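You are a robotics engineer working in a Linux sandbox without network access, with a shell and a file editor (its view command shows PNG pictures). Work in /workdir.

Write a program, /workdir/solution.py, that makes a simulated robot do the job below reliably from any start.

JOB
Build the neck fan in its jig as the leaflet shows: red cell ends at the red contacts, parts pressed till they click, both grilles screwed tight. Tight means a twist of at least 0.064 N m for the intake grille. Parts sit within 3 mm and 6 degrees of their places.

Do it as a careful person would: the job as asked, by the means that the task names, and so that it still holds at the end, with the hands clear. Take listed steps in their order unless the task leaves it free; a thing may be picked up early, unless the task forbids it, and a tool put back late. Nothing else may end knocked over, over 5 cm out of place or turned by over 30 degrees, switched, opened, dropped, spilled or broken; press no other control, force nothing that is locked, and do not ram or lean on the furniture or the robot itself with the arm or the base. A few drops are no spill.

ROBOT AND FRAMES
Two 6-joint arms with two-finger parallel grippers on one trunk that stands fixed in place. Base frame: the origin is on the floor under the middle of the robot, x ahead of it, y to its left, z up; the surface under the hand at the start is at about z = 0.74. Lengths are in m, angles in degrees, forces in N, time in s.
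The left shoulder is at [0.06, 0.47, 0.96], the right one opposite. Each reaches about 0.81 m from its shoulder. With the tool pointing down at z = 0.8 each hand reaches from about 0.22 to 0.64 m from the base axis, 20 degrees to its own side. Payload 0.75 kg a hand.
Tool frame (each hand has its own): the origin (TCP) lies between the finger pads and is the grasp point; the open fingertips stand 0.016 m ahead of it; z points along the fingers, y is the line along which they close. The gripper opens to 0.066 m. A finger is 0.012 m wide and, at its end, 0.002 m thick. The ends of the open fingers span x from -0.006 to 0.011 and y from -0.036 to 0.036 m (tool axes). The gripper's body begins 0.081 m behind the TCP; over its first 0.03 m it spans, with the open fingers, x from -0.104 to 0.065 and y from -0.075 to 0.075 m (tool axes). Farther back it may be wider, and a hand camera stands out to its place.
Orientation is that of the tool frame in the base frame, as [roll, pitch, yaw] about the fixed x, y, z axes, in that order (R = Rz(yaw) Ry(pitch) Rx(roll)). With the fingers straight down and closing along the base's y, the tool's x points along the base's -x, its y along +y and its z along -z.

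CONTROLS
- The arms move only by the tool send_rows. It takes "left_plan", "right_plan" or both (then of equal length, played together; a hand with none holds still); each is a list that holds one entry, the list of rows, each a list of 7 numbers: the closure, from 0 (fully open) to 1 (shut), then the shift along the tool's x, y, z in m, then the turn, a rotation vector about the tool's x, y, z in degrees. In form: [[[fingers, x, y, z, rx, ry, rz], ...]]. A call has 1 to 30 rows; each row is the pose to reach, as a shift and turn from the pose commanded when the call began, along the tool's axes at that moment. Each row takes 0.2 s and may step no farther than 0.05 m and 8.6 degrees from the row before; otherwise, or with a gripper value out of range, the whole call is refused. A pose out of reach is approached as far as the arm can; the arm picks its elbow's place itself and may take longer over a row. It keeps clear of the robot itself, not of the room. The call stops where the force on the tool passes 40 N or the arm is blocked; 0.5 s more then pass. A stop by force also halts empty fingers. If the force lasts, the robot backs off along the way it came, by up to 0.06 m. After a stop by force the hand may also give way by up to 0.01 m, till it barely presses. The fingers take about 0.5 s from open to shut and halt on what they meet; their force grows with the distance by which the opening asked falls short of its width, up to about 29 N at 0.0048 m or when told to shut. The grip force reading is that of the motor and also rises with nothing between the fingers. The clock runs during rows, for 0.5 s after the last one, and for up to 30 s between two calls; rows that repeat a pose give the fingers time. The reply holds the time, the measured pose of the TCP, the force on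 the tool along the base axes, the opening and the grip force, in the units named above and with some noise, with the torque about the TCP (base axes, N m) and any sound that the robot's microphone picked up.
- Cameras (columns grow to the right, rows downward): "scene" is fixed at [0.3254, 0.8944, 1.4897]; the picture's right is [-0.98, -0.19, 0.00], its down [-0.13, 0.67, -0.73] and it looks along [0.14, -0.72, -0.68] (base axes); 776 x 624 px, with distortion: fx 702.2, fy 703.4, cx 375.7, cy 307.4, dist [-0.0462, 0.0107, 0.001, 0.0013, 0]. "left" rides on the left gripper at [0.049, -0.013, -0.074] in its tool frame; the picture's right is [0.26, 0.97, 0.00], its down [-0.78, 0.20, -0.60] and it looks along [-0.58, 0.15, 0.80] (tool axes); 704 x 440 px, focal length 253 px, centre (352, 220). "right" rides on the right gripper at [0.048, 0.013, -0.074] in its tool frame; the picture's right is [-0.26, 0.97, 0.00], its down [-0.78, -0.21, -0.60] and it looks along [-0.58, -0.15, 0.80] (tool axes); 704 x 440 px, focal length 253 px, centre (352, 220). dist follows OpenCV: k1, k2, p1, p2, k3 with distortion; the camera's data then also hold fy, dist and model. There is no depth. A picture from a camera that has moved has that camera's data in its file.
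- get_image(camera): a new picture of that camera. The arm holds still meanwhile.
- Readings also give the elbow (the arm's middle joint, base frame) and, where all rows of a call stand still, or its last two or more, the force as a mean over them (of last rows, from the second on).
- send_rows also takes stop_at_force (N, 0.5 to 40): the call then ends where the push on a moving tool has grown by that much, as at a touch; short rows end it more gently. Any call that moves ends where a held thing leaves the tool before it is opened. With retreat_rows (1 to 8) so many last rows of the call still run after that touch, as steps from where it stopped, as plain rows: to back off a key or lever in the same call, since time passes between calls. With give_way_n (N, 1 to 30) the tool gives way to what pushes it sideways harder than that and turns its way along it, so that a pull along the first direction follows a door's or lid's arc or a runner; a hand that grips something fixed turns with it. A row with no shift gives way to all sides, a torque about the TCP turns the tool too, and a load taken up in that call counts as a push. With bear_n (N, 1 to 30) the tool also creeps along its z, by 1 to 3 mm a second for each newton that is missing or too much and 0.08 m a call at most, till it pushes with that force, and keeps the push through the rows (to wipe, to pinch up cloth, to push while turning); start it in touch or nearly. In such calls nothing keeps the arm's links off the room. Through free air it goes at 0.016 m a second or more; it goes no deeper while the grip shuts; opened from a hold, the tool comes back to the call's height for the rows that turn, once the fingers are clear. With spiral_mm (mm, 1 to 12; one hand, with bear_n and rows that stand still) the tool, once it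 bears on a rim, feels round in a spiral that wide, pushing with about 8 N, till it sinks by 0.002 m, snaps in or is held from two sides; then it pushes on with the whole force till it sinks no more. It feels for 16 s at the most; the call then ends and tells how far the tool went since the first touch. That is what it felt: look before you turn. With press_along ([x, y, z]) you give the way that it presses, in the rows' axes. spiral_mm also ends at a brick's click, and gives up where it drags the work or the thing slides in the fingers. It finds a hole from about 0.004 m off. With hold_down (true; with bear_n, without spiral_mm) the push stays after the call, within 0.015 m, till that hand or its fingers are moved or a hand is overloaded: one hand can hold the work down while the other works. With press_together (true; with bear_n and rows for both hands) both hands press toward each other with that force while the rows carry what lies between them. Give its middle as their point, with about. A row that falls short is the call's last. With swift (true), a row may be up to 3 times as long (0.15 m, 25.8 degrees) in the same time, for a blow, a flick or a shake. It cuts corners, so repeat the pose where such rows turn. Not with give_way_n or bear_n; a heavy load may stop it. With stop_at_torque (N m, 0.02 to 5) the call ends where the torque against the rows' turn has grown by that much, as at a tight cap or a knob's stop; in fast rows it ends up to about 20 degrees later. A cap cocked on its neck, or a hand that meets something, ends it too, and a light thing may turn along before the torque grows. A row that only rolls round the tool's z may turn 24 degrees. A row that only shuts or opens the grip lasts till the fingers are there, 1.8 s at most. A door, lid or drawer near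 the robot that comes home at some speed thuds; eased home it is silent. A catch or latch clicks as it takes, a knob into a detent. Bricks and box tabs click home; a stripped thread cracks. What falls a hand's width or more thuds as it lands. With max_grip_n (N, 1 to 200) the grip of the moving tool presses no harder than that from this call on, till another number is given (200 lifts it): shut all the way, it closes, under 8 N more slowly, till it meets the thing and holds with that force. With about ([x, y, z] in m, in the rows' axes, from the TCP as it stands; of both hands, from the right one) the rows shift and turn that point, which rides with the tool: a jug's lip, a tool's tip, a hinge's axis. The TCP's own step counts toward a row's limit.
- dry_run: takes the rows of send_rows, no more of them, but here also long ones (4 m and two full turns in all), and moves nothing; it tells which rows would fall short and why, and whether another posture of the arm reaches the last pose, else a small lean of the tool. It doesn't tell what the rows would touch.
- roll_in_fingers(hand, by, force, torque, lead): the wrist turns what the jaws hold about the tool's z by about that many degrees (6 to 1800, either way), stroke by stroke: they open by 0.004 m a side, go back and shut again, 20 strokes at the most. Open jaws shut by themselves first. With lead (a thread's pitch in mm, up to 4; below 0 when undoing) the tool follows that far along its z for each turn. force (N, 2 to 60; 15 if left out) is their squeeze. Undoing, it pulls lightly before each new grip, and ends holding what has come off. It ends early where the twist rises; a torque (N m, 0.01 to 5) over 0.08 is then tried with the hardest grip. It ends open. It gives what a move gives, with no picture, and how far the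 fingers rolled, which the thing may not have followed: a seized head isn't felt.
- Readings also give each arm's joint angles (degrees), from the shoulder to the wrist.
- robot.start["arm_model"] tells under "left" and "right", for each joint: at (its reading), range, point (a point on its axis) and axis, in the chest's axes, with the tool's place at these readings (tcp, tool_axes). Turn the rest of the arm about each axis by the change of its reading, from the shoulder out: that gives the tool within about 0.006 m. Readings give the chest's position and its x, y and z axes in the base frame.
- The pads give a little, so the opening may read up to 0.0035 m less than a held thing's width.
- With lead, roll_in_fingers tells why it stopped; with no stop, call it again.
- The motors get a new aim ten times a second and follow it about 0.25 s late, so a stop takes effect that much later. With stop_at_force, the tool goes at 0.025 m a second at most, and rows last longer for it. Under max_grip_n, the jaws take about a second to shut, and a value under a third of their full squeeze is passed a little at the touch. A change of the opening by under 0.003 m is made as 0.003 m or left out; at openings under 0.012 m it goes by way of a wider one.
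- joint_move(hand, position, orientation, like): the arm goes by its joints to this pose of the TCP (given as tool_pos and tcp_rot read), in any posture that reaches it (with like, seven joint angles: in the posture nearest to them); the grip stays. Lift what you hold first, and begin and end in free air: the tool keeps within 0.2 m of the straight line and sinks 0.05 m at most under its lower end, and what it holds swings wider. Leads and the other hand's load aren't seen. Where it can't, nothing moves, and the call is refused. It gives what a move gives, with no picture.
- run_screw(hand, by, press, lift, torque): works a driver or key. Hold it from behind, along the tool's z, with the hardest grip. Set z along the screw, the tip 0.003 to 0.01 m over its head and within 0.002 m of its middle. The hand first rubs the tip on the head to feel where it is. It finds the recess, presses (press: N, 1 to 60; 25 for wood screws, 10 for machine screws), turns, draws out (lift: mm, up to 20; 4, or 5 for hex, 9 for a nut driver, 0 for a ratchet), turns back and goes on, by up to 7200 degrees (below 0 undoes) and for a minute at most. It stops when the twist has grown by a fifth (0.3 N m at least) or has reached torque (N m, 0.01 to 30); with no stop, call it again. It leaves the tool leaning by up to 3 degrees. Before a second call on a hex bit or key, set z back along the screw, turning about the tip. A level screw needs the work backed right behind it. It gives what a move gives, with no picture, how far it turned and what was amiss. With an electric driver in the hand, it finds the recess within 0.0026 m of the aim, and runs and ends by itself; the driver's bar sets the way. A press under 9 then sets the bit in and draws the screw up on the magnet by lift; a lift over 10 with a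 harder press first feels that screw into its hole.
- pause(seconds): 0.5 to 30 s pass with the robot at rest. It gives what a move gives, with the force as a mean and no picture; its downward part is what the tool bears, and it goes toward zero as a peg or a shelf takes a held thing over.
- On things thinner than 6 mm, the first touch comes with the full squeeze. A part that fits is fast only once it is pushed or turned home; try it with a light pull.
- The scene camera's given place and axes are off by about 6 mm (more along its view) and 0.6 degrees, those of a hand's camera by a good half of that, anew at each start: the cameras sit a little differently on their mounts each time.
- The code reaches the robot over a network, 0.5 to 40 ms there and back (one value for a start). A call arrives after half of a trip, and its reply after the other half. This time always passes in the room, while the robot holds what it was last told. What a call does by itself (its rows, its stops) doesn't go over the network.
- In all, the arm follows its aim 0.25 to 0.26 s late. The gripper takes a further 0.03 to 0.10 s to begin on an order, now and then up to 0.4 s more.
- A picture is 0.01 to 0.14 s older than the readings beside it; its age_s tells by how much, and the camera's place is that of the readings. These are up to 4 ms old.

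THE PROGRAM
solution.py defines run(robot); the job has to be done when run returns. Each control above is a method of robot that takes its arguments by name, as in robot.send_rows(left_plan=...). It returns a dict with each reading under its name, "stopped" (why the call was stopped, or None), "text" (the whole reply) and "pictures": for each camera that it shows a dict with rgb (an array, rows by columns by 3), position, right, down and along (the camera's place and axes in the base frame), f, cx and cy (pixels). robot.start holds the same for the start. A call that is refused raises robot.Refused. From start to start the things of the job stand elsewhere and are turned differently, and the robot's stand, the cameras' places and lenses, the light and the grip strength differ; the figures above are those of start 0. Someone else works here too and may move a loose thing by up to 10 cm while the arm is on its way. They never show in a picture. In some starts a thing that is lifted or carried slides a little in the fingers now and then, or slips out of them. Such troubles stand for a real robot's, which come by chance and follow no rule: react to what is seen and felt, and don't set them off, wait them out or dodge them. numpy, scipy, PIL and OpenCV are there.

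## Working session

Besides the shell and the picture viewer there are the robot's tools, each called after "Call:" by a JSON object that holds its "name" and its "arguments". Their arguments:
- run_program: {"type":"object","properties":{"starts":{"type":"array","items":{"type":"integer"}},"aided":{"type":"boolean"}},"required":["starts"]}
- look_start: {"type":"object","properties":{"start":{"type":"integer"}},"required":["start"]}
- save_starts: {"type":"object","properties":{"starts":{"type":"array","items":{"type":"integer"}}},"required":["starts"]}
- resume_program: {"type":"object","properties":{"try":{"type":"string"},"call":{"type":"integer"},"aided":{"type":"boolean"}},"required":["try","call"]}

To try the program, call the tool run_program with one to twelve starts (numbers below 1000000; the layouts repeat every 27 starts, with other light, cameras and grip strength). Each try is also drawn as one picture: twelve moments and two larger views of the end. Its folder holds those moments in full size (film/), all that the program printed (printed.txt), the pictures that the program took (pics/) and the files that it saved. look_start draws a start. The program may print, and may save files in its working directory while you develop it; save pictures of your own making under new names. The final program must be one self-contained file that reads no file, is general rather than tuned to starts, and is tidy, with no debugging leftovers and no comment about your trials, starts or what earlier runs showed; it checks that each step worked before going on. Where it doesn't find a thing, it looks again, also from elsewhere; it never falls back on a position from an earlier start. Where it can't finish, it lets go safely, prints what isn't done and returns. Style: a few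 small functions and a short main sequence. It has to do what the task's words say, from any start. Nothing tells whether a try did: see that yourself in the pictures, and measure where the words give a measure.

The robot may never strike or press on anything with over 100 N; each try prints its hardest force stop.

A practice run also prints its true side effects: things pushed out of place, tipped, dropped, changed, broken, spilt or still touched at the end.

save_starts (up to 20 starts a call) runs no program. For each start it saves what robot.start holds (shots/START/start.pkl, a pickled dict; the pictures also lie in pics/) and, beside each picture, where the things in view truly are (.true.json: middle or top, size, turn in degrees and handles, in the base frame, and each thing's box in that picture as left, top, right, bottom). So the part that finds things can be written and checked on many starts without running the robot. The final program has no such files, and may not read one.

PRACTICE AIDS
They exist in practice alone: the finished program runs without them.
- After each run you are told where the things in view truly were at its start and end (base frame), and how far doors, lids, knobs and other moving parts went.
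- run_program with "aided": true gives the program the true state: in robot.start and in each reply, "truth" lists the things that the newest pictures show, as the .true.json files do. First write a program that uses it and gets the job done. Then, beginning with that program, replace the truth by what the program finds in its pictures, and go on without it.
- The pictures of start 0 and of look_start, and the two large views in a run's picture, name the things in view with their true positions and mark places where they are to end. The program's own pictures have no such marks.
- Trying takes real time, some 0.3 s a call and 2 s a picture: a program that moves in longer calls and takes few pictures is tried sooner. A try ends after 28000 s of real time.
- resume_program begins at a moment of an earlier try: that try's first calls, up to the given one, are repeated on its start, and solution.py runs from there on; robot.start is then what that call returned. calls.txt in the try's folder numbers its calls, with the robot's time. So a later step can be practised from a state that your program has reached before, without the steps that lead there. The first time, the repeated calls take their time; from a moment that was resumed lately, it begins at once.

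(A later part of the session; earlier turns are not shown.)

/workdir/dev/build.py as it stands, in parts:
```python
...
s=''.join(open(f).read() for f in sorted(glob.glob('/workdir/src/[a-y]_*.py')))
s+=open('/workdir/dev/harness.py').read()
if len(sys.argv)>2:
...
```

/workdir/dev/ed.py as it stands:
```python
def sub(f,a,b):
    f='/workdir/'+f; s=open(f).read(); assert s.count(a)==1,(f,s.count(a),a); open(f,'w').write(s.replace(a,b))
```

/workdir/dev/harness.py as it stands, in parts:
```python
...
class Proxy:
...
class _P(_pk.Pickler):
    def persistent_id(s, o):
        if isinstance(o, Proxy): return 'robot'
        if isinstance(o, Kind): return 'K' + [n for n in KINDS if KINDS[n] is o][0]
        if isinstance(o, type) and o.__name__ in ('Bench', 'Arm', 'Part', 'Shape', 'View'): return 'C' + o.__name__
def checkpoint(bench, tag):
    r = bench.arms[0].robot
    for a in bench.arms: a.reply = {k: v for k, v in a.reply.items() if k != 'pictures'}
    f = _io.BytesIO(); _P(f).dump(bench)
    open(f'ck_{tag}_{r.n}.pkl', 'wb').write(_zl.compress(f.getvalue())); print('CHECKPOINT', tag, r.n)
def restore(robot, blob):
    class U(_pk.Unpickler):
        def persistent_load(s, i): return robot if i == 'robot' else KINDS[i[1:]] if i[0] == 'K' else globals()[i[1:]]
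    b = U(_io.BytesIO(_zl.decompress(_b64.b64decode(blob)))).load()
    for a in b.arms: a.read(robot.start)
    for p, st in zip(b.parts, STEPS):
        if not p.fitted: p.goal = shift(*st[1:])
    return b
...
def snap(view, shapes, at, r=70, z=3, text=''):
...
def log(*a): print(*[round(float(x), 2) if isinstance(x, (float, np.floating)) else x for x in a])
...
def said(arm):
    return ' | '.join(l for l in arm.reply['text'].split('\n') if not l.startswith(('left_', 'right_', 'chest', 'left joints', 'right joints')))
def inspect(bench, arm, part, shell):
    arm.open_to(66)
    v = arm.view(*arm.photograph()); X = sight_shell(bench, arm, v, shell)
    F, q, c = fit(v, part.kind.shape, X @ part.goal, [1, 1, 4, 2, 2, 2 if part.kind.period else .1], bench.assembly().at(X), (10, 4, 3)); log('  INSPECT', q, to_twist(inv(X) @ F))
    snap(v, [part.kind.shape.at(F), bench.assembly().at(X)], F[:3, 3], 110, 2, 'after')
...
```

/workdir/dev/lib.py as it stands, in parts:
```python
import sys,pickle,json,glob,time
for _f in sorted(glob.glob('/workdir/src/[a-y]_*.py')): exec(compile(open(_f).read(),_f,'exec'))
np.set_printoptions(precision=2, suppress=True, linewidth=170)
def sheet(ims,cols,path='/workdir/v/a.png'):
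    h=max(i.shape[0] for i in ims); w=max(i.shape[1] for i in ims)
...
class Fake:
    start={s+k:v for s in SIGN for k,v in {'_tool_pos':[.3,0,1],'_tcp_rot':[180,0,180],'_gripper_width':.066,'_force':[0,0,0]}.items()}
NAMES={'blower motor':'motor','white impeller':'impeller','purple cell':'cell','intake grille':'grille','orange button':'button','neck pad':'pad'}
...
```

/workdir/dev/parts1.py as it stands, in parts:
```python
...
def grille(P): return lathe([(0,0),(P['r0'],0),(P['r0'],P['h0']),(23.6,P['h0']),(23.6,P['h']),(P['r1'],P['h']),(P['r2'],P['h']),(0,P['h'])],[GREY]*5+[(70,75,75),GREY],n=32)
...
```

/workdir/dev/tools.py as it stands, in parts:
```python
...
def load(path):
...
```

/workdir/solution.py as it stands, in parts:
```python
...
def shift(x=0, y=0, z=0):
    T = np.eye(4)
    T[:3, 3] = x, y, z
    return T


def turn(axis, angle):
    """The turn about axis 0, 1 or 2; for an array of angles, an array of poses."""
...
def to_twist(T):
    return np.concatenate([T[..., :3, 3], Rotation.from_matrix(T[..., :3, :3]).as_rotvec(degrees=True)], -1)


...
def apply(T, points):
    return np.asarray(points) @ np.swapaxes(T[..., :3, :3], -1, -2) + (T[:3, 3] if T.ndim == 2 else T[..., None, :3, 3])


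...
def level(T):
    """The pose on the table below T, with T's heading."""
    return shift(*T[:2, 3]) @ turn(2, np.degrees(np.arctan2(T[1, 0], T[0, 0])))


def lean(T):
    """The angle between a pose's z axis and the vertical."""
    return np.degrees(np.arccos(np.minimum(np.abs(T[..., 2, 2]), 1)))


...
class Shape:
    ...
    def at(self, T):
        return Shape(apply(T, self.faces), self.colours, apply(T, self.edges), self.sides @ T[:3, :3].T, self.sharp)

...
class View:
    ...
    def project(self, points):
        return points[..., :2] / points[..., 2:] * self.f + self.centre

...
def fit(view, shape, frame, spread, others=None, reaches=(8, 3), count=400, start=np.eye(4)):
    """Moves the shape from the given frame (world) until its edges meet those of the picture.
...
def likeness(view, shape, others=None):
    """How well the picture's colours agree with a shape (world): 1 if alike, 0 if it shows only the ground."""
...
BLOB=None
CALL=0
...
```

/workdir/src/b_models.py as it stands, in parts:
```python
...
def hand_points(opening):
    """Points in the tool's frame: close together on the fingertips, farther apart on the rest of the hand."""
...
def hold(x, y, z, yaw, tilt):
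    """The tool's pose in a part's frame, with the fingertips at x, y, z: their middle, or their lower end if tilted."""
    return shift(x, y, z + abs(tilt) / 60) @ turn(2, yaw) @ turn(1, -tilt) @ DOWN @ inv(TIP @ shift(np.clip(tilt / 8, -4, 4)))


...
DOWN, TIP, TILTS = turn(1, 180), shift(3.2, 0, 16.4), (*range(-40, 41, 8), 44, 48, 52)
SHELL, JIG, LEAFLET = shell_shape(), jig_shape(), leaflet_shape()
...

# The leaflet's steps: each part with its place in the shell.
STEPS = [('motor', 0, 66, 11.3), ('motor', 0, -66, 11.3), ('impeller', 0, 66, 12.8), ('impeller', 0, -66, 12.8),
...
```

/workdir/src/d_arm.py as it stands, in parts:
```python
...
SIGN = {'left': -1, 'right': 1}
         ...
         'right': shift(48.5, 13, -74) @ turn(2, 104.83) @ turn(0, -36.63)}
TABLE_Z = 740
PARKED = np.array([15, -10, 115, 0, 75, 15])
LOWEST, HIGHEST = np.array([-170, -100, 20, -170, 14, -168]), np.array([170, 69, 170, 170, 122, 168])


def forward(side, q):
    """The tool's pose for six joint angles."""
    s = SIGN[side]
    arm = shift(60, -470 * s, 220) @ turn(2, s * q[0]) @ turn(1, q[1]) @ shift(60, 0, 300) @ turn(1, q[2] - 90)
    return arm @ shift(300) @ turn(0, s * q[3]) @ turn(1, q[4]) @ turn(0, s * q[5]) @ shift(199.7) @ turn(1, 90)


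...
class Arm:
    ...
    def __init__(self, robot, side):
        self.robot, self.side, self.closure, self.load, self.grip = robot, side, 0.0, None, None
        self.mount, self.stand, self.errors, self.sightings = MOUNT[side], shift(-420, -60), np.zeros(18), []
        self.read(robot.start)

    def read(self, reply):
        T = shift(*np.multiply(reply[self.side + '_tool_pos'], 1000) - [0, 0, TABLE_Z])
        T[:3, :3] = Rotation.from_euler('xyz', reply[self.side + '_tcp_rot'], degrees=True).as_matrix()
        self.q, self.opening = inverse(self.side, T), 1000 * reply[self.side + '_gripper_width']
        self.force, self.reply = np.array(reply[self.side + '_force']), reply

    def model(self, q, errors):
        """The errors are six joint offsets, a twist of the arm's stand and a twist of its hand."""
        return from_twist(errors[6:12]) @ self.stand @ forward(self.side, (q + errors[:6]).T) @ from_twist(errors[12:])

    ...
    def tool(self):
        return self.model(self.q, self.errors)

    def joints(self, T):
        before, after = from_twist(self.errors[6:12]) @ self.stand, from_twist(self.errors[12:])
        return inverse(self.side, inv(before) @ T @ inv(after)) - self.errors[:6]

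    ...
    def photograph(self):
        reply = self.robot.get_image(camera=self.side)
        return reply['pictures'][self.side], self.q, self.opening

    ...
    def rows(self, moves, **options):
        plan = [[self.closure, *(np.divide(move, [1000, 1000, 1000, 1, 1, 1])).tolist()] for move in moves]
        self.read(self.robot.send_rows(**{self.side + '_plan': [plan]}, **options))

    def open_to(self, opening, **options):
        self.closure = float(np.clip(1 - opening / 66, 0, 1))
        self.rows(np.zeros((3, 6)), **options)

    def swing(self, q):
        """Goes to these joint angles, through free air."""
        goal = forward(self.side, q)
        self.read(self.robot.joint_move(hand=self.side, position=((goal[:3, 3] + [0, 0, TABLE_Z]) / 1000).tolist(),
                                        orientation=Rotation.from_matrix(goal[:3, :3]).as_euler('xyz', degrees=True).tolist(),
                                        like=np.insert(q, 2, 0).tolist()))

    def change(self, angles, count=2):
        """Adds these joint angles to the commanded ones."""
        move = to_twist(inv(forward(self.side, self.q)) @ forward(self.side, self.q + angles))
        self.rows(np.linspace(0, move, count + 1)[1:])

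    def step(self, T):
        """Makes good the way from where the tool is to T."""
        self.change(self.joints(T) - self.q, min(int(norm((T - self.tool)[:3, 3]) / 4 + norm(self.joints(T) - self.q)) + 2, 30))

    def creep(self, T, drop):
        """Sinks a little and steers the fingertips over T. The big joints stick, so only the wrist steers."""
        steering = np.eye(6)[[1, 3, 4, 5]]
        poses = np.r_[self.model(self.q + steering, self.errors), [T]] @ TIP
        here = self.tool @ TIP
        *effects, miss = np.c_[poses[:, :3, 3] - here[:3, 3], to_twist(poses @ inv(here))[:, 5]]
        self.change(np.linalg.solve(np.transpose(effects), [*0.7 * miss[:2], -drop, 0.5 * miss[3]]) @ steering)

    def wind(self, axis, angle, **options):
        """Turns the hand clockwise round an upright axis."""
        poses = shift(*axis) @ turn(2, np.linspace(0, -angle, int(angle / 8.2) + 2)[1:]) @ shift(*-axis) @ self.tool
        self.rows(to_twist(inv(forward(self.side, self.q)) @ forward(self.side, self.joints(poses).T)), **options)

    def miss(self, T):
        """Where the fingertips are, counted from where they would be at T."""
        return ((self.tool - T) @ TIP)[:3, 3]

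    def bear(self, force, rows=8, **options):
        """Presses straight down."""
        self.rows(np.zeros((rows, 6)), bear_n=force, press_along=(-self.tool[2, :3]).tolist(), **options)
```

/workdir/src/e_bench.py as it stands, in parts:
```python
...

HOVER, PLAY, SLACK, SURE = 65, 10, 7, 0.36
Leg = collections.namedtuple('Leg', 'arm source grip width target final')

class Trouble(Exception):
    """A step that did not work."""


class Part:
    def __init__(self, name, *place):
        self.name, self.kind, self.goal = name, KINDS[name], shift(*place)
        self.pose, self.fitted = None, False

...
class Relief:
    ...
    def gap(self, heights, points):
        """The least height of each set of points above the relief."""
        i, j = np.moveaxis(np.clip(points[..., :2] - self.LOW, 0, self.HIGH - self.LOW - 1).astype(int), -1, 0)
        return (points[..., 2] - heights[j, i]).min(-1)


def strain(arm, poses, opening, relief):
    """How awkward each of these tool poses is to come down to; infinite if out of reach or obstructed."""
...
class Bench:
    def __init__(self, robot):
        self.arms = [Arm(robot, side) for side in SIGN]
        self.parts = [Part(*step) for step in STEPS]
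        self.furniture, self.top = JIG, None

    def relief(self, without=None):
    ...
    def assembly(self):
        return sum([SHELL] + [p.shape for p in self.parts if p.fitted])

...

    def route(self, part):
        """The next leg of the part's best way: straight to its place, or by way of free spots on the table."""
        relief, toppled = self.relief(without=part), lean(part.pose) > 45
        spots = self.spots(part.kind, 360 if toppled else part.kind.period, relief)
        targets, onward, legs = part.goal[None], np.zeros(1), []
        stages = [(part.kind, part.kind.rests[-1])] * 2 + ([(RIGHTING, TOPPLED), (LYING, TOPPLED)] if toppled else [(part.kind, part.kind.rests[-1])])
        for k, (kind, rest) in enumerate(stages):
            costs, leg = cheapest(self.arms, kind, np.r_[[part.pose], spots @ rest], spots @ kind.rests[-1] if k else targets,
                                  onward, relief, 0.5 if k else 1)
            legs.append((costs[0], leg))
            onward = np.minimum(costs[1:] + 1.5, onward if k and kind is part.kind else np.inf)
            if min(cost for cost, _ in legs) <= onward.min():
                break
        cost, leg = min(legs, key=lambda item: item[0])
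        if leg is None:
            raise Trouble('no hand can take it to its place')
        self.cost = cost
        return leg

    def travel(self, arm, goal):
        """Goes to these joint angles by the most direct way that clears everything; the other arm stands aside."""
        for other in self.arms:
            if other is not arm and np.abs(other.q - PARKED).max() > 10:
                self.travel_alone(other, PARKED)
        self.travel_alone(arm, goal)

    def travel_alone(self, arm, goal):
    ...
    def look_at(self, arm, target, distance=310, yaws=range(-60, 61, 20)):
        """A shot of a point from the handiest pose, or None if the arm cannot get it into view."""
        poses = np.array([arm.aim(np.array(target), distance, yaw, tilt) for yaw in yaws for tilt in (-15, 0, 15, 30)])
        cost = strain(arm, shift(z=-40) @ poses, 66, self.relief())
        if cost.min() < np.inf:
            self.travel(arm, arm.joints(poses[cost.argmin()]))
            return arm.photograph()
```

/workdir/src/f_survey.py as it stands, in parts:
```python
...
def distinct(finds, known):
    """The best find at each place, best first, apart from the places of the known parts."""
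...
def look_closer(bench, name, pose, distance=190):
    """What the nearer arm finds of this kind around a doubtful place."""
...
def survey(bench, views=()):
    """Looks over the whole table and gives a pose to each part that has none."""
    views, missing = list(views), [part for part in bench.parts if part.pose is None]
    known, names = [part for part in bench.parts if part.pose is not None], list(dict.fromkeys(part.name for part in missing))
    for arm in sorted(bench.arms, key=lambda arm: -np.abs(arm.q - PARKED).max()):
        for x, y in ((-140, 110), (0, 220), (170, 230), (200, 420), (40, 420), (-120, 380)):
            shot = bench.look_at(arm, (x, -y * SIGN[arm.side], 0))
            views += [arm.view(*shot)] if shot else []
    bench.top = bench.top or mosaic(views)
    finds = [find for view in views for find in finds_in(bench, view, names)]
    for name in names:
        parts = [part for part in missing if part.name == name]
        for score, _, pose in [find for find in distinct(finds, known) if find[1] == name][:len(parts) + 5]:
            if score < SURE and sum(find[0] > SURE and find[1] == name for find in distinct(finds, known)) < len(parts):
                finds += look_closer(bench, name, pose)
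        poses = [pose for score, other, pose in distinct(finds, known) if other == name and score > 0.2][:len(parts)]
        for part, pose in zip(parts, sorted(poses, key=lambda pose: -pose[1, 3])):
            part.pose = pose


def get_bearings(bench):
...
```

```bash
cd /workdir; cat > src/g_work.py <<'E'


# ---------------------------------------------------------------- picking up and setting down

def lower(arm, T, height=0, tolerance=1.0):
    """Comes down to this height above a pose, or till it touches, and returns the height reached.

    It never corrects upward, as the shoulder has wide play when it reverses.
    """
    for above in (28, 16, 10):
        if arm.miss(T)[2] > height + above + 4 and arm.pressure < TOUCH:
            arm.step(shift(z=height + above) @ T)
    trace = []  #dev
    for _ in range(30):
        *aside, above = arm.miss(shift(z=height) @ T)
        trace.append(f'{norm(aside):.1f}/{above:.1f}/{arm.pressure:.0f}')  #dev
        if arm.pressure > TOUCH or (above < 0.8 and norm(aside) < tolerance):
            break
        arm.creep(T, np.clip(0.7 * above, 0, 3) if norm(aside) < tolerance + 0.35 * above else 0)
    log('   lower', height, *trace, 'drag', arm.force[2] - arm.pressure)
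    return arm.miss(T)[2]


def rise(arm, height=HOVER):
    start = arm.tool
    for above in (6, 14, height):
        arm.step(shift(z=above) @ start)


def sight_part(bench, arm, part, doubt):
    """Measures a loose part again from close by."""
    view, ground = arm.view(*arm.photograph()), shift(*part.pose[:2, 3])
    shape, others = part.shape.at(inv(ground)), JIG + bench.assembly()
    frame, quality, _ = fit(view, shape, ground, [doubt, doubt, 1.5, 0.5, 0.5, 6 if part.kind.period else 0.1], others, (3 * doubt, 4, 3))
    log('  sight', quality, likeness(view, shape.at(frame), others), to_twist(inv(ground) @ frame))
    snap(view, [shape.at(frame)], frame[:3, 3], text=f'sight {quality:.2f}')
    if quality * likeness(view, shape.at(frame), others) < 0.25:
        part.lost = True
        raise Trouble('it is not where it was')
    part.pose = frame @ inv(ground) @ part.pose


def pick(bench, part, leg):
    arm, grip, relief = leg.arm, inv(part.pose) @ leg.source @ leg.grip, bench.relief(without=part)

    def room(opening):
        return relief.gap(relief.near, apply(part.pose @ grip, hand_points(opening)[0]))
    arm.open_to(66)
    bench.travel(arm, arm.joints(shift(z=HOVER) @ part.pose @ grip))
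    sight_part(bench, arm, part, 5)
    lower(arm, part.pose @ grip, 7 + max(part.shape.faces[..., 2].max() - (part.pose @ grip @ TIP)[2, 3], -room(66)), 3)
    sight_part(bench, arm, part, 2)
    arm.open_to(leg.width + PLAY * (2 if room(leg.width + 2 * PLAY) > 0 else 1))
    if lower(arm, part.pose @ grip, 0.5) > 3.5:
        raise Trouble('the fingers met something on the way down')
    pose = part.pose @ grip @ inv(leg.grip)
    arm.open_to(0)
    log('  closed', arm.opening, leg.width, arm.reply[arm.side + '_finger_force'])
    if not max(leg.width - 4.5, 0.5) < arm.opening < 1.15 * leg.width + 2:
        raise Trouble('the fingers did not get it')
    arm.take(part, pose)
    rise(arm)


def sight_load(arm, view, others):
    """Measures how the part sits in the fingers, where it may have slid or swivelled."""
    pinch, shape = arm.tool @ TIP, arm.load.kind.shape.at(inv(arm.pinched @ TIP))
    last = inv(TIP) @ inv(arm.grip) @ arm.pinched @ TIP
    frame, quality, _ = fit(view, shape, pinch, [1, 0.5, 0.7, 1, 2, 2], others, (8, 4, 3), start=last)
    slid, better, _ = fit(view, shape, pinch, [4, 0.7, 4, 2, 10, 10], others, (24, 12, 6, 3), start=last)
    log('  load', quality, to_twist(inv(pinch) @ frame), 'wide', better, to_twist(inv(pinch) @ slid), arm.opening)
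    arm.grip = arm.pinched @ TIP @ inv(slid if better > quality + 0.1 else frame) @ arm.tool
    if better > quality + 0.1:
        arm.pinched = arm.grip


def let_go(arm):
    opening, arm.load = arm.opening + SLACK + 1, None
    arm.ease()
    arm.open_to(opening)
    rise(arm)


def set_down(bench, arm, target):
    part = arm.load
    bench.travel(arm, arm.joints(shift(z=HOVER) @ target @ arm.grip))
    sight_load(arm, arm.view(*arm.photograph()), JIG)
    if lower(arm, target @ arm.grip, -8, 3) > 7:
        bench.avoid(target)
        raise Trouble('the spot for it is taken')
    pose = arm.tool @ inv(arm.grip)
    log('  down', to_twist(pose), arm.force)
    let_go(arm)
    part.pose = pose if lean(pose) > 45 else level(pose) @ part.kind.rests[-1]


def free_hand(bench, arm):
    """Gets a hand clear of the work; what it holds goes to a free spot on the table."""
    if arm.load:
        arm.ease()
        rise(arm)
        kind, relief = arm.load.kind, bench.relief(without=arm.load)
        spots = bench.spots(kind, 360, relief) @ kind.rests[0 if lean(arm.tool @ inv(arm.grip)) > 45 else -1]
        set_down(bench, arm, spots[strain(arm, spots @ arm.grip, arm.opening + SLACK, relief).argmin()])
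    elif (arm.tool @ TIP)[2, 3] < HOVER:
        let_go(arm)


# ---------------------------------------------------------------- putting together

def sight_shell(bench, arm, view, guess=None):
    """The shell's pose as this arm sees it from here."""
    others = JIG + arm.load.kind.shape.at(arm.tool @ inv(arm.grip)) if arm.load else JIG
    guess, spread = (np.eye(4), [2.5, 2.5, 2, 0.6, 0.6, 0.8]) if guess is None else (guess, [1.2, 1.2, 1.2, 0.4, 0.4, 0.4])
    frame, quality, covariance = fit(view, bench.assembly(), guess, spread, others, (10, 4, 3), 900)
    log('  shell', quality, to_twist(frame), np.sqrt(np.diag(covariance))[:3])
    return frame


def align(bench, arm, shell=None):
    """Measures both the held part and the shell in one picture; returns the shell's pose."""
    view = arm.view(*arm.photograph())
    sight_load(arm, view, JIG + bench.assembly())
    shell = sight_shell(bench, arm, view, shell)
    snap(view, [arm.load.kind.shape.at(arm.tool @ inv(arm.grip)), bench.assembly().at(shell)], (arm.tool @ TIP)[:3, 3], 110, 2, 'align')
    return shell


def feel_in(arm, pose):
    """Feels round for the fit for as long as that gains depth; returns the height that is left."""
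    for _ in range(3):
        height = arm.miss(pose)[2]
        if height < 1.5 or arm.clicked:
            break
        arm.bear(9, spiral_mm=3)
        log('  spiral', arm.miss(pose), arm.force)
        if arm.miss(pose)[2] > height - 4:
            break
    return arm.miss(pose)[2]


def set_in(bench, arm, target):
    """Guides the held part down into its place; returns the shell's pose."""
    fitting = FITTINGS[arm.load.name]
    bench.travel(arm, arm.joints(shift(z=HOVER) @ target @ arm.grip))
    for _ in range(3):
        shell, arm.clicked = align(bench, arm), False
        for gate in fitting.gates:
            lower(arm, shell @ target @ arm.grip, gate + 7, 3)
            shell = align(bench, arm, shell)
            lower(arm, shell @ target @ arm.grip, gate + 1.5, 0.7)
        lower(arm, shell @ target @ arm.grip, -5, 3)
        log('  touch', arm.miss(shell @ target @ arm.grip), arm.force)
        if feel_in(arm, shell @ target @ arm.grip) < fitting.give or arm.clicked:
            return shell
        arm.ease()
        rise(arm)
    raise Trouble('it does not go in')


def press(arm, limit=27):
    """Presses harder and harder, till there is a click."""
    start = arm.tool  #dev
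    trace = []  #dev
    for _ in range(14):
        if not arm.clicked and arm.pressure < limit:
            arm.push(3)
            trace.append(f'{norm(arm.miss(start)[:2]):.1f}/{arm.miss(start)[2]:.1f}/{norm(arm.force[:2]):.0f}/{arm.pressure:.0f}')  #dev
    log('  press', *trace, arm.clicked)
    return arm.clicked


def press_home(bench, part):
    """Presses a part that lies in its place with the fingertips."""
    x, z, opening = FITTINGS[part.name].top
    poses = part.goal @ np.array([hold(x, 0, z + 1, yaw, tilt) for yaw in range(0, 360, 15) for tilt in TILTS])
    costs = np.array([strain(arm, poses, opening, bench.relief(without=part)) for arm in bench.arms])
    if costs.min() == np.inf:
        return False
    side, best = np.unravel_index(costs.argmin(), costs.shape)
    arm, pose = bench.arms[side], poses[best]
    bench.travel(arm, arm.joints(shift(z=HOVER) @ pose))
    shell, arm.clicked = sight_shell(bench, arm, arm.view(*arm.photograph())), False
    arm.open_to(opening)
    lower(arm, shell @ pose, 8)
    if lower(arm, shell @ pose, -6, 2) < 7:
        press(arm, 30)
    arm.ease()
    rise(arm)
    return arm.clicked


def snap_in(bench, part, arm, pose):
    """Presses the held part till it clicks, with the fingertips if it slides in the grip."""
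    if not press(arm):
        arm.ease()
        arm.bear(9, spiral_mm=3)
        log('  spiral', arm.miss(pose), arm.force)
        press(arm)
    let_go(arm)
    part.pose = part.goal
    if not arm.clicked and not press_home(bench, part):
        raise Trouble('it does not click')


def lay_on(bench, part, arm):
    """Presses the pad down on its pegs, and checks that it stays there."""
    press(arm, 15)
    let_go(arm)
    part.pose = part.goal
    view = arm.view(*arm.photograph())
    shell = sight_shell(bench, arm, view)
    frame, quality, _ = fit(view, part.kind.shape, shell @ part.goal, [3, 3, 3, 2, 2, 3], bench.assembly().at(shell), (12, 4, 3))
    log('  lies', quality, to_twist(inv(shell @ part.goal) @ frame))
    if quality < 0.4 or np.abs(to_twist(inv(shell @ part.goal) @ frame)).max() > 4:
        raise Trouble('it does not lie on its pegs')


def free_turn(arm, poses, relief):
    """How far each of these tool poses, 10 degrees apart clockwise, can be turned on."""
    cost = strain(arm, poses, 66, relief)
    free = np.tile(cost < max(6, cost.min() + 4), 2)
    return np.array([10 * (np.cumprod(free[k:k + 18]).sum() - 1) for k in range(36)])


def best_stroke(bench, part, relief):
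    """The arm, the tool's pose and the angle for the handiest stroke round the grille."""
    strokes = []
    for arm, (grip, _) in itertools.product(bench.arms, part.kind.holds):
        poses = part.goal @ CLOCKWISE @ grip
        angles = free_turn(arm, poses, relief)
        merit = angles - 2 * lean(poses) - 3 * np.minimum(strain(arm, poses, 66, relief), 12)
        strokes.append((merit.max(), arm, poses[merit.argmax()], angles[merit.argmax()]))
    return max(strokes, key=lambda stroke: stroke[0])[1:]


def twist_tight(arm, axis, angle):
    """One stroke; whether the thread came to its stop and bore a firm twist."""
    start = arm.tool  #dev
    arm.wind(axis, max(angle, 5), stop_at_torque=0.1)
    log('  stroke', angle, 'did', to_twist(arm.tool @ inv(start))[5], arm.q, (arm.tool @ TIP)[:3, 3], arm.opening, arm.force, arm.moment, (arm.reply['stopped'] or '')[:50])
    for _ in range(5 if arm.reply['stopped'] else 0):
        arm.wind(axis, 2.5)
        log('     twist', arm.moment, to_twist(arm.tool @ inv(start))[5], arm.opening)
        if arm.moment[2] > 0.3:
            return True
    return False


def screw(bench, part, arm, shell):
    """Turns the held grille down its thread, stroke by stroke, till it is tight."""
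    relief, axis = bench.relief(without=part), part.goal[:3, 3]
    angle = free_turn(arm, shift(*axis) @ CLOCKWISE @ shift(*-axis) @ arm.tool, relief)[0]
    turner, start, stroke = best_stroke(bench, part, relief)
    arm.load, part.pose = None, part.goal
    for _ in range(1800 // max(stroke, 40)):
        tight = twist_tight(arm, apply(shell, axis), angle)
        arm.open_to(66)
        rise(arm, 25)
        if tight:
            return
        arm, angle = turner, stroke
        arm.open_to(66)
        bench.travel(arm, arm.joints(shift(z=35) @ start))
        shell = sight_shell(bench, arm, arm.view(*arm.photograph()))
        lower(arm, shell @ start, 1.5)
        arm.open_to(0)
        log('  regrip', (arm.tool @ TIP)[:3, 3], arm.opening)
    raise Trouble('it does not get tight')


def mount(bench, part, leg):
    shell = set_in(bench, leg.arm, leg.target)
    if part.name == 'grille':
        screw(bench, part, leg.arm, shell)
    elif part.name == 'pad':
        lay_on(bench, part, leg.arm)
    else:
        snap_in(bench, part, leg.arm, shell @ leg.target @ leg.arm.grip)
    part.fitted = True


# ---------------------------------------------------------------- the job

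def advance(bench, part):
    """Takes a part one leg farther: to a handier spot, or into its place."""
    for arm in bench.arms:
        free_hand(bench, arm)
    if part.lost:
        relocate(bench, part)
    leg = bench.route(part)
    log('==', part.name, leg.arm.side, 'FINAL' if leg.final else 'to', leg.target[:2, 3], 'from', part.pose[:3, 3], 'lean', lean(leg.source @ leg.grip), lean(leg.target @ leg.grip), 'width', leg.width, 't', leg.arm.reply['t'])
    pick(bench, part, leg)
    if leg.final:
        mount(bench, part, leg)
    else:
        set_down(bench, leg.arm, leg.target)


def install(bench, part):
    for _ in range(LEGS):
        checkpoint(bench, f'{bench.parts.index(part):02d}')
        try:
            advance(bench, part)
        except Trouble as trouble:
            print(f'{part.name}: {trouble}')
        if part.fitted:
            return
    raise Trouble(f'the {part.name} could not be fitted')


def withdraw(bench):
    for arm in bench.arms:
        try:
            free_hand(bench, arm)
        except Trouble:
            let_go(arm)
        bench.travel_alone(arm, PARKED)


def run(robot):
    bench = Bench(robot)
    try:
        get_bearings(bench)
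        for part in bench.parts:
            install(bench, part)
    except Trouble as trouble:
        print(f'Stopped: {trouble}.')
    withdraw(bench)
    undone = [part.name for part in bench.parts if not part.fitted]
    print('Not done: ' + ', '.join(undone) if undone else 'The neck fan is built.')
E
cd dev; python - <<'E'
from ed import *
sub('src/b_models.py',"# The leaflet's steps","""# How each part goes in: the heights above its place at which it meets something, the height at which it
# can come to rest before it is pressed or turned, and where fingertips can press it (x, z, opening).
Fitting = collections.namedtuple('Fitting', 'gates give top')
FITTINGS = {'motor': Fitting((30, 10), 4, (0, 9.5, 13)), 'impeller': Fitting((20,), 4, (0, 11.5, 12)),
            'cell': Fitting((12,), 6.5, (0, 9.1, 0)), 'switch board': Fitting((5,), 3.5, (0, 11.5, 7.5)),
            'charge board': Fitting((5,), 3.5, (0, 15.9, 4)), 'socket cover': Fitting((14,), 4, (55, 18.3, 0)),
            'button cover': Fitting((12,), 4, (55, 18.3, 0)), 'grille': Fitting((7,), 4.5, None),
            'pad': Fitting((6,), 3, None), 'button': Fitting((6,), 3.5, (0, 9.6, 0))}

# The leaflet's steps""")
sub('src/d_arm.py',"TABLE_Z = 740\n","TABLE_Z = 740\nSTIFFNESS = np.array([300, 300, 300, 50, 50, 10])  # N m per radian\n")
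sub('src/d_arm.py',"def forward(side, q):","class Trouble(Exception):\n    \"\"\"A step that did not work.\"\"\"\n\n\ndef forward(side, q):")
sub('src/e_bench.py',"class Trouble(Exception):\n    \"\"\"A step that did not work.\"\"\"\n\n\n","")
sub('src/d_arm.py',"self.robot, self.side, self.closure, self.load, self.grip = robot, side, 0.0, None, None\n",
"self.robot, self.side, self.closure, self.drags, self.clicked = robot, side, 0.0, [], False\n        self.load = self.width = self.grip = self.pinched = None\n")
sub('src/d_arm.py',"""        self.force, self.reply = np.array(reply[self.side + '_force']), reply
""","""        self.force, self.moment, self.reply = np.array(reply[self.side + '_force']), np.array(reply[self.side + '_moment']), reply
        self.clicked |= 'snap' in reply['text']
        if self.load and self.opening < max(self.width - 4, self.width / 2):
            self.load.pose, self.load.lost, self.load = level(self.tool @ inv(self.grip)), True, None
            raise Trouble('it slipped out of the fingers')

    def take(self, part, pose):
        \"\"\"Notes that the fingers have closed on a part at this pose.\"\"\"
        self.load, self.width = part, self.opening
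        self.grip = self.pinched = inv(pose) @ self.tool

    @property
    def pressure(self):
        \"\"\"The upward force, beyond what the joints' friction showed while the tool was sinking freely.\"\"\"
        return self.force[2] - np.median(self.drags[-5:] or [3])
""")
sub('src/d_arm.py',"""        self.read(self.robot.send_rows(**{self.side + '_plan': [plan]}, **options))
""","""        height = self.tool[2, 3]
        self.read(self.robot.send_rows(**{self.side + '_plan': [plan]}, **options))
        if self.tool[2, 3] < height - 1.5 and self.pressure < 6:
            self.drags.append(self.force[2])
""")
sub('src/d_arm.py',"""        goal = forward(self.side, q)
        self.read(self.robot.joint_move(hand=self.side, position=((goal[:3, 3] + [0, 0, TABLE_Z]) / 1000).tolist(),
                                        orientation=Rotation.from_matrix(goal[:3, :3]).as_euler('xyz', degrees=True).tolist(),
                                        like=np.insert(q, 2, 0).tolist()))
""","""        goal, self.drags = forward(self.side, q), []
        try:
            self.read(self.robot.joint_move(hand=self.side, position=((goal[:3, 3] + [0, 0, TABLE_Z]) / 1000).tolist(),
                                            orientation=Rotation.from_matrix(goal[:3, :3]).as_euler('xyz', degrees=True).tolist(),
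                                            like=np.insert(q, 2, 0).tolist()))
        except self.robot.Refused as refusal:
            log('REFUSED', self.q, q, str(refusal)[:200])
            self.follow(np.linspace(self.q, q, 31)[1:])

    def follow(self, path, **options):
        \"\"\"Moves through these joint angles.\"\"\"
        self.rows(to_twist(inv(forward(self.side, self.q)) @ forward(self.side, path.T)), **options)
""")
sub('src/d_arm.py',"""        self.rows(to_twist(inv(forward(self.side, self.q)) @ forward(self.side, self.joints(poses).T)), **options)
""","""        self.follow(self.joints(poses), **options)
""")
sub('src/d_arm.py',"""    def bear(self, force,""","""    def push(self, force):
        \"\"\"Adds this much downward force at the fingertips, by asking of each joint what that force would bend it.\"\"\"
        levers = ((self.model(self.q + np.eye(6), self.errors) - self.tool) @ TIP)[:, 2, 3] * np.degrees(0.001)
        self.change(np.degrees(-force * levers / STIFFNESS), 2 + int(abs(force) / 4))

    def ease(self):
        if self.pressure > 3:
            self.push(1 - self.pressure)

    def bear(self, force,""")
sub('src/e_bench.py',"HOVER, PLAY, SLACK, SURE = 65, 10, 7, 0.36","""HOVER = 65  # the height from which the hand comes down
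PLAY, SLACK = 10, 7  # how much wider than a part the fingers open, to pick it up and to let it go
TOUCH = 4.5  # the force that counts as a touch
SURE = 0.36  # the score above which a find needs no closer look
LEGS = 10  # how often a part may be picked up
CLOCKWISE = turn(2, np.arange(0, -360, -10))""")
sub('src/e_bench.py',"self.pose, self.fitted = None, False","self.pose, self.lost, self.fitted = None, True, False")
sub('src/e_bench.py',"        self.cost = cost\n","        self.cost = cost  #dev\n")
sub('src/e_bench.py',"    def route(self, part):","""    def avoid(self, spot):
        u, v = self.top.project(apply(inv(self.top.pose), spot[:3, 3])).astype(int)
        self.top.rgb[v - 10:v + 10, u - 10:u + 10] = 0

    def route(self, part):""")
sub('src/f_survey.py',"""    \"\"\"Looks over the whole table and gives a pose to each part that has none.\"\"\"
    views, missing = list(views), [part for part in bench.parts if part.pose is None]
    known, names = [part for part in bench.parts if part.pose is not None], list(dict.fromkeys(part.name for part in missing))
""","""    \"\"\"Looks over the whole table, each time from other places, and gives a pose to each part that is lost.\"\"\"
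    views, missing, known = list(views), [p for p in bench.parts if p.lost], [p for p in bench.parts if not p.lost]
    names, (dx, dy) = list(dict.fromkeys(part.name for part in missing)), next(bench.offsets)
""")
sub('src/f_survey.py',"shot = bench.look_at(arm, (x, -y * SIGN[arm.side], 0))","shot = bench.look_at(arm, (x + dx, -(y + dy) * SIGN[arm.side], 0))")
sub('src/f_survey.py',"""            part.pose = pose

""","""            part.pose, part.lost = pose, False
            log('found', name, to_twist(pose)[[0, 1, 2, 5]], [round(f[0], 2) for f in finds if f[2] is pose])


def relocate(bench, part):
    \"\"\"Looks for a part around where it last was, and then all over the table.\"\"\"
    known = [other for other in bench.parts if not other.lost]
    for distance in (250, 190) if part.pose is not None else ():
        finds = distinct(look_closer(bench, part.name, part.pose, distance), known)
        log('  relocate', [(round(f[0], 2), f[2][:3, 3]) for f in finds])
        if finds and finds[0][0] > SURE:
            part.pose, part.lost = finds[0][2], False
            return
    survey(bench)
    if part.lost:
        for other in bench.parts:
            other.lost = not other.fitted
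        raise Trouble('it was not found')

""")
sub('src/e_bench.py',"self.furniture, self.top = JIG, None","self.furniture, self.top = JIG, None\n        self.offsets = itertools.cycle([(0, 0), (60, -90), (-50, 80), (70, 70), (-40, -80)])")
E
python - <<'E'
s=open('/workdir/dev/harness.py').read()
i=s.index('def inspect(')
s=s[:i]+'''_run=run
def run(robot):
    robot = Proxy(robot, CALL); t0 = _tm.time(); c0 = _tm.process_time()
    if not BLOB: _run(robot)
    else:
        bench = restore(robot, BLOB)
        try:
            for part in bench.parts[:STOP]:
                if not part.fitted: install(bench, part)
        except Trouble as trouble: print('Stopped', trouble)
        withdraw(bench); print('undone', [p.name for p in bench.parts if not p.fitted])
    print('wall %.0f cpu %.0f' % (_tm.time() - t0, _tm.process_time() - c0))
STOP = 14
'''
s=s.replace("if isinstance(o, type)","if isinstance(o, itertools.cycle): return 'cycle'\n        if isinstance(o, type)")
s=s.replace("return robot if i == 'robot' else","return robot if i == 'robot' else itertools.cycle([(60, -90), (-50, 80), (70, 70), (-40, -80)]) if i == 'cycle' else")
s=s.replace("; print('CHECKPOINT', tag, r.n)","; print('CK', tag, r.n)")
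s=s.replace("for a in bench.arms: a.reply = {k: v for k, v in a.reply.items() if k != 'pictures'}","for a in bench.arms: a.reply = {k: v for k, v in a.reply.items() if k not in ('pictures', 'arm_model')}")
s=s.replace("""    return ' | '.join""","""    return ' | '.join""")
open('/workdir/dev/harness.py','w').write(s)
s=open('/workdir/dev/lib.py').read()
s=s.replace("'_force':[0,0,0]}.items()}","'_force':[0,0,0],'_moment':[0,0,0]}.items()}; start['text']=''")
s=s.replace("import sys,pickle,json,glob,time\n","import sys,pickle,json,glob,time\ndef log(*a): print(*a)\ndef snap(*a,**k): pass\n")
open('/workdir/dev/lib.py','w').write(s)
E
echo > empty.py; python build.py empty.py; python -m pyflakes ../solution.py 2>&1 | head; grep -n "np.diag(covariance)" ../src/*.py | head -3
```

```text
python3.13: No module named pyflakes
../src/g_work.py:116:    log('  shell', quality, to_twist(frame), np.sqrt(np.diag(covariance))[:3])
```

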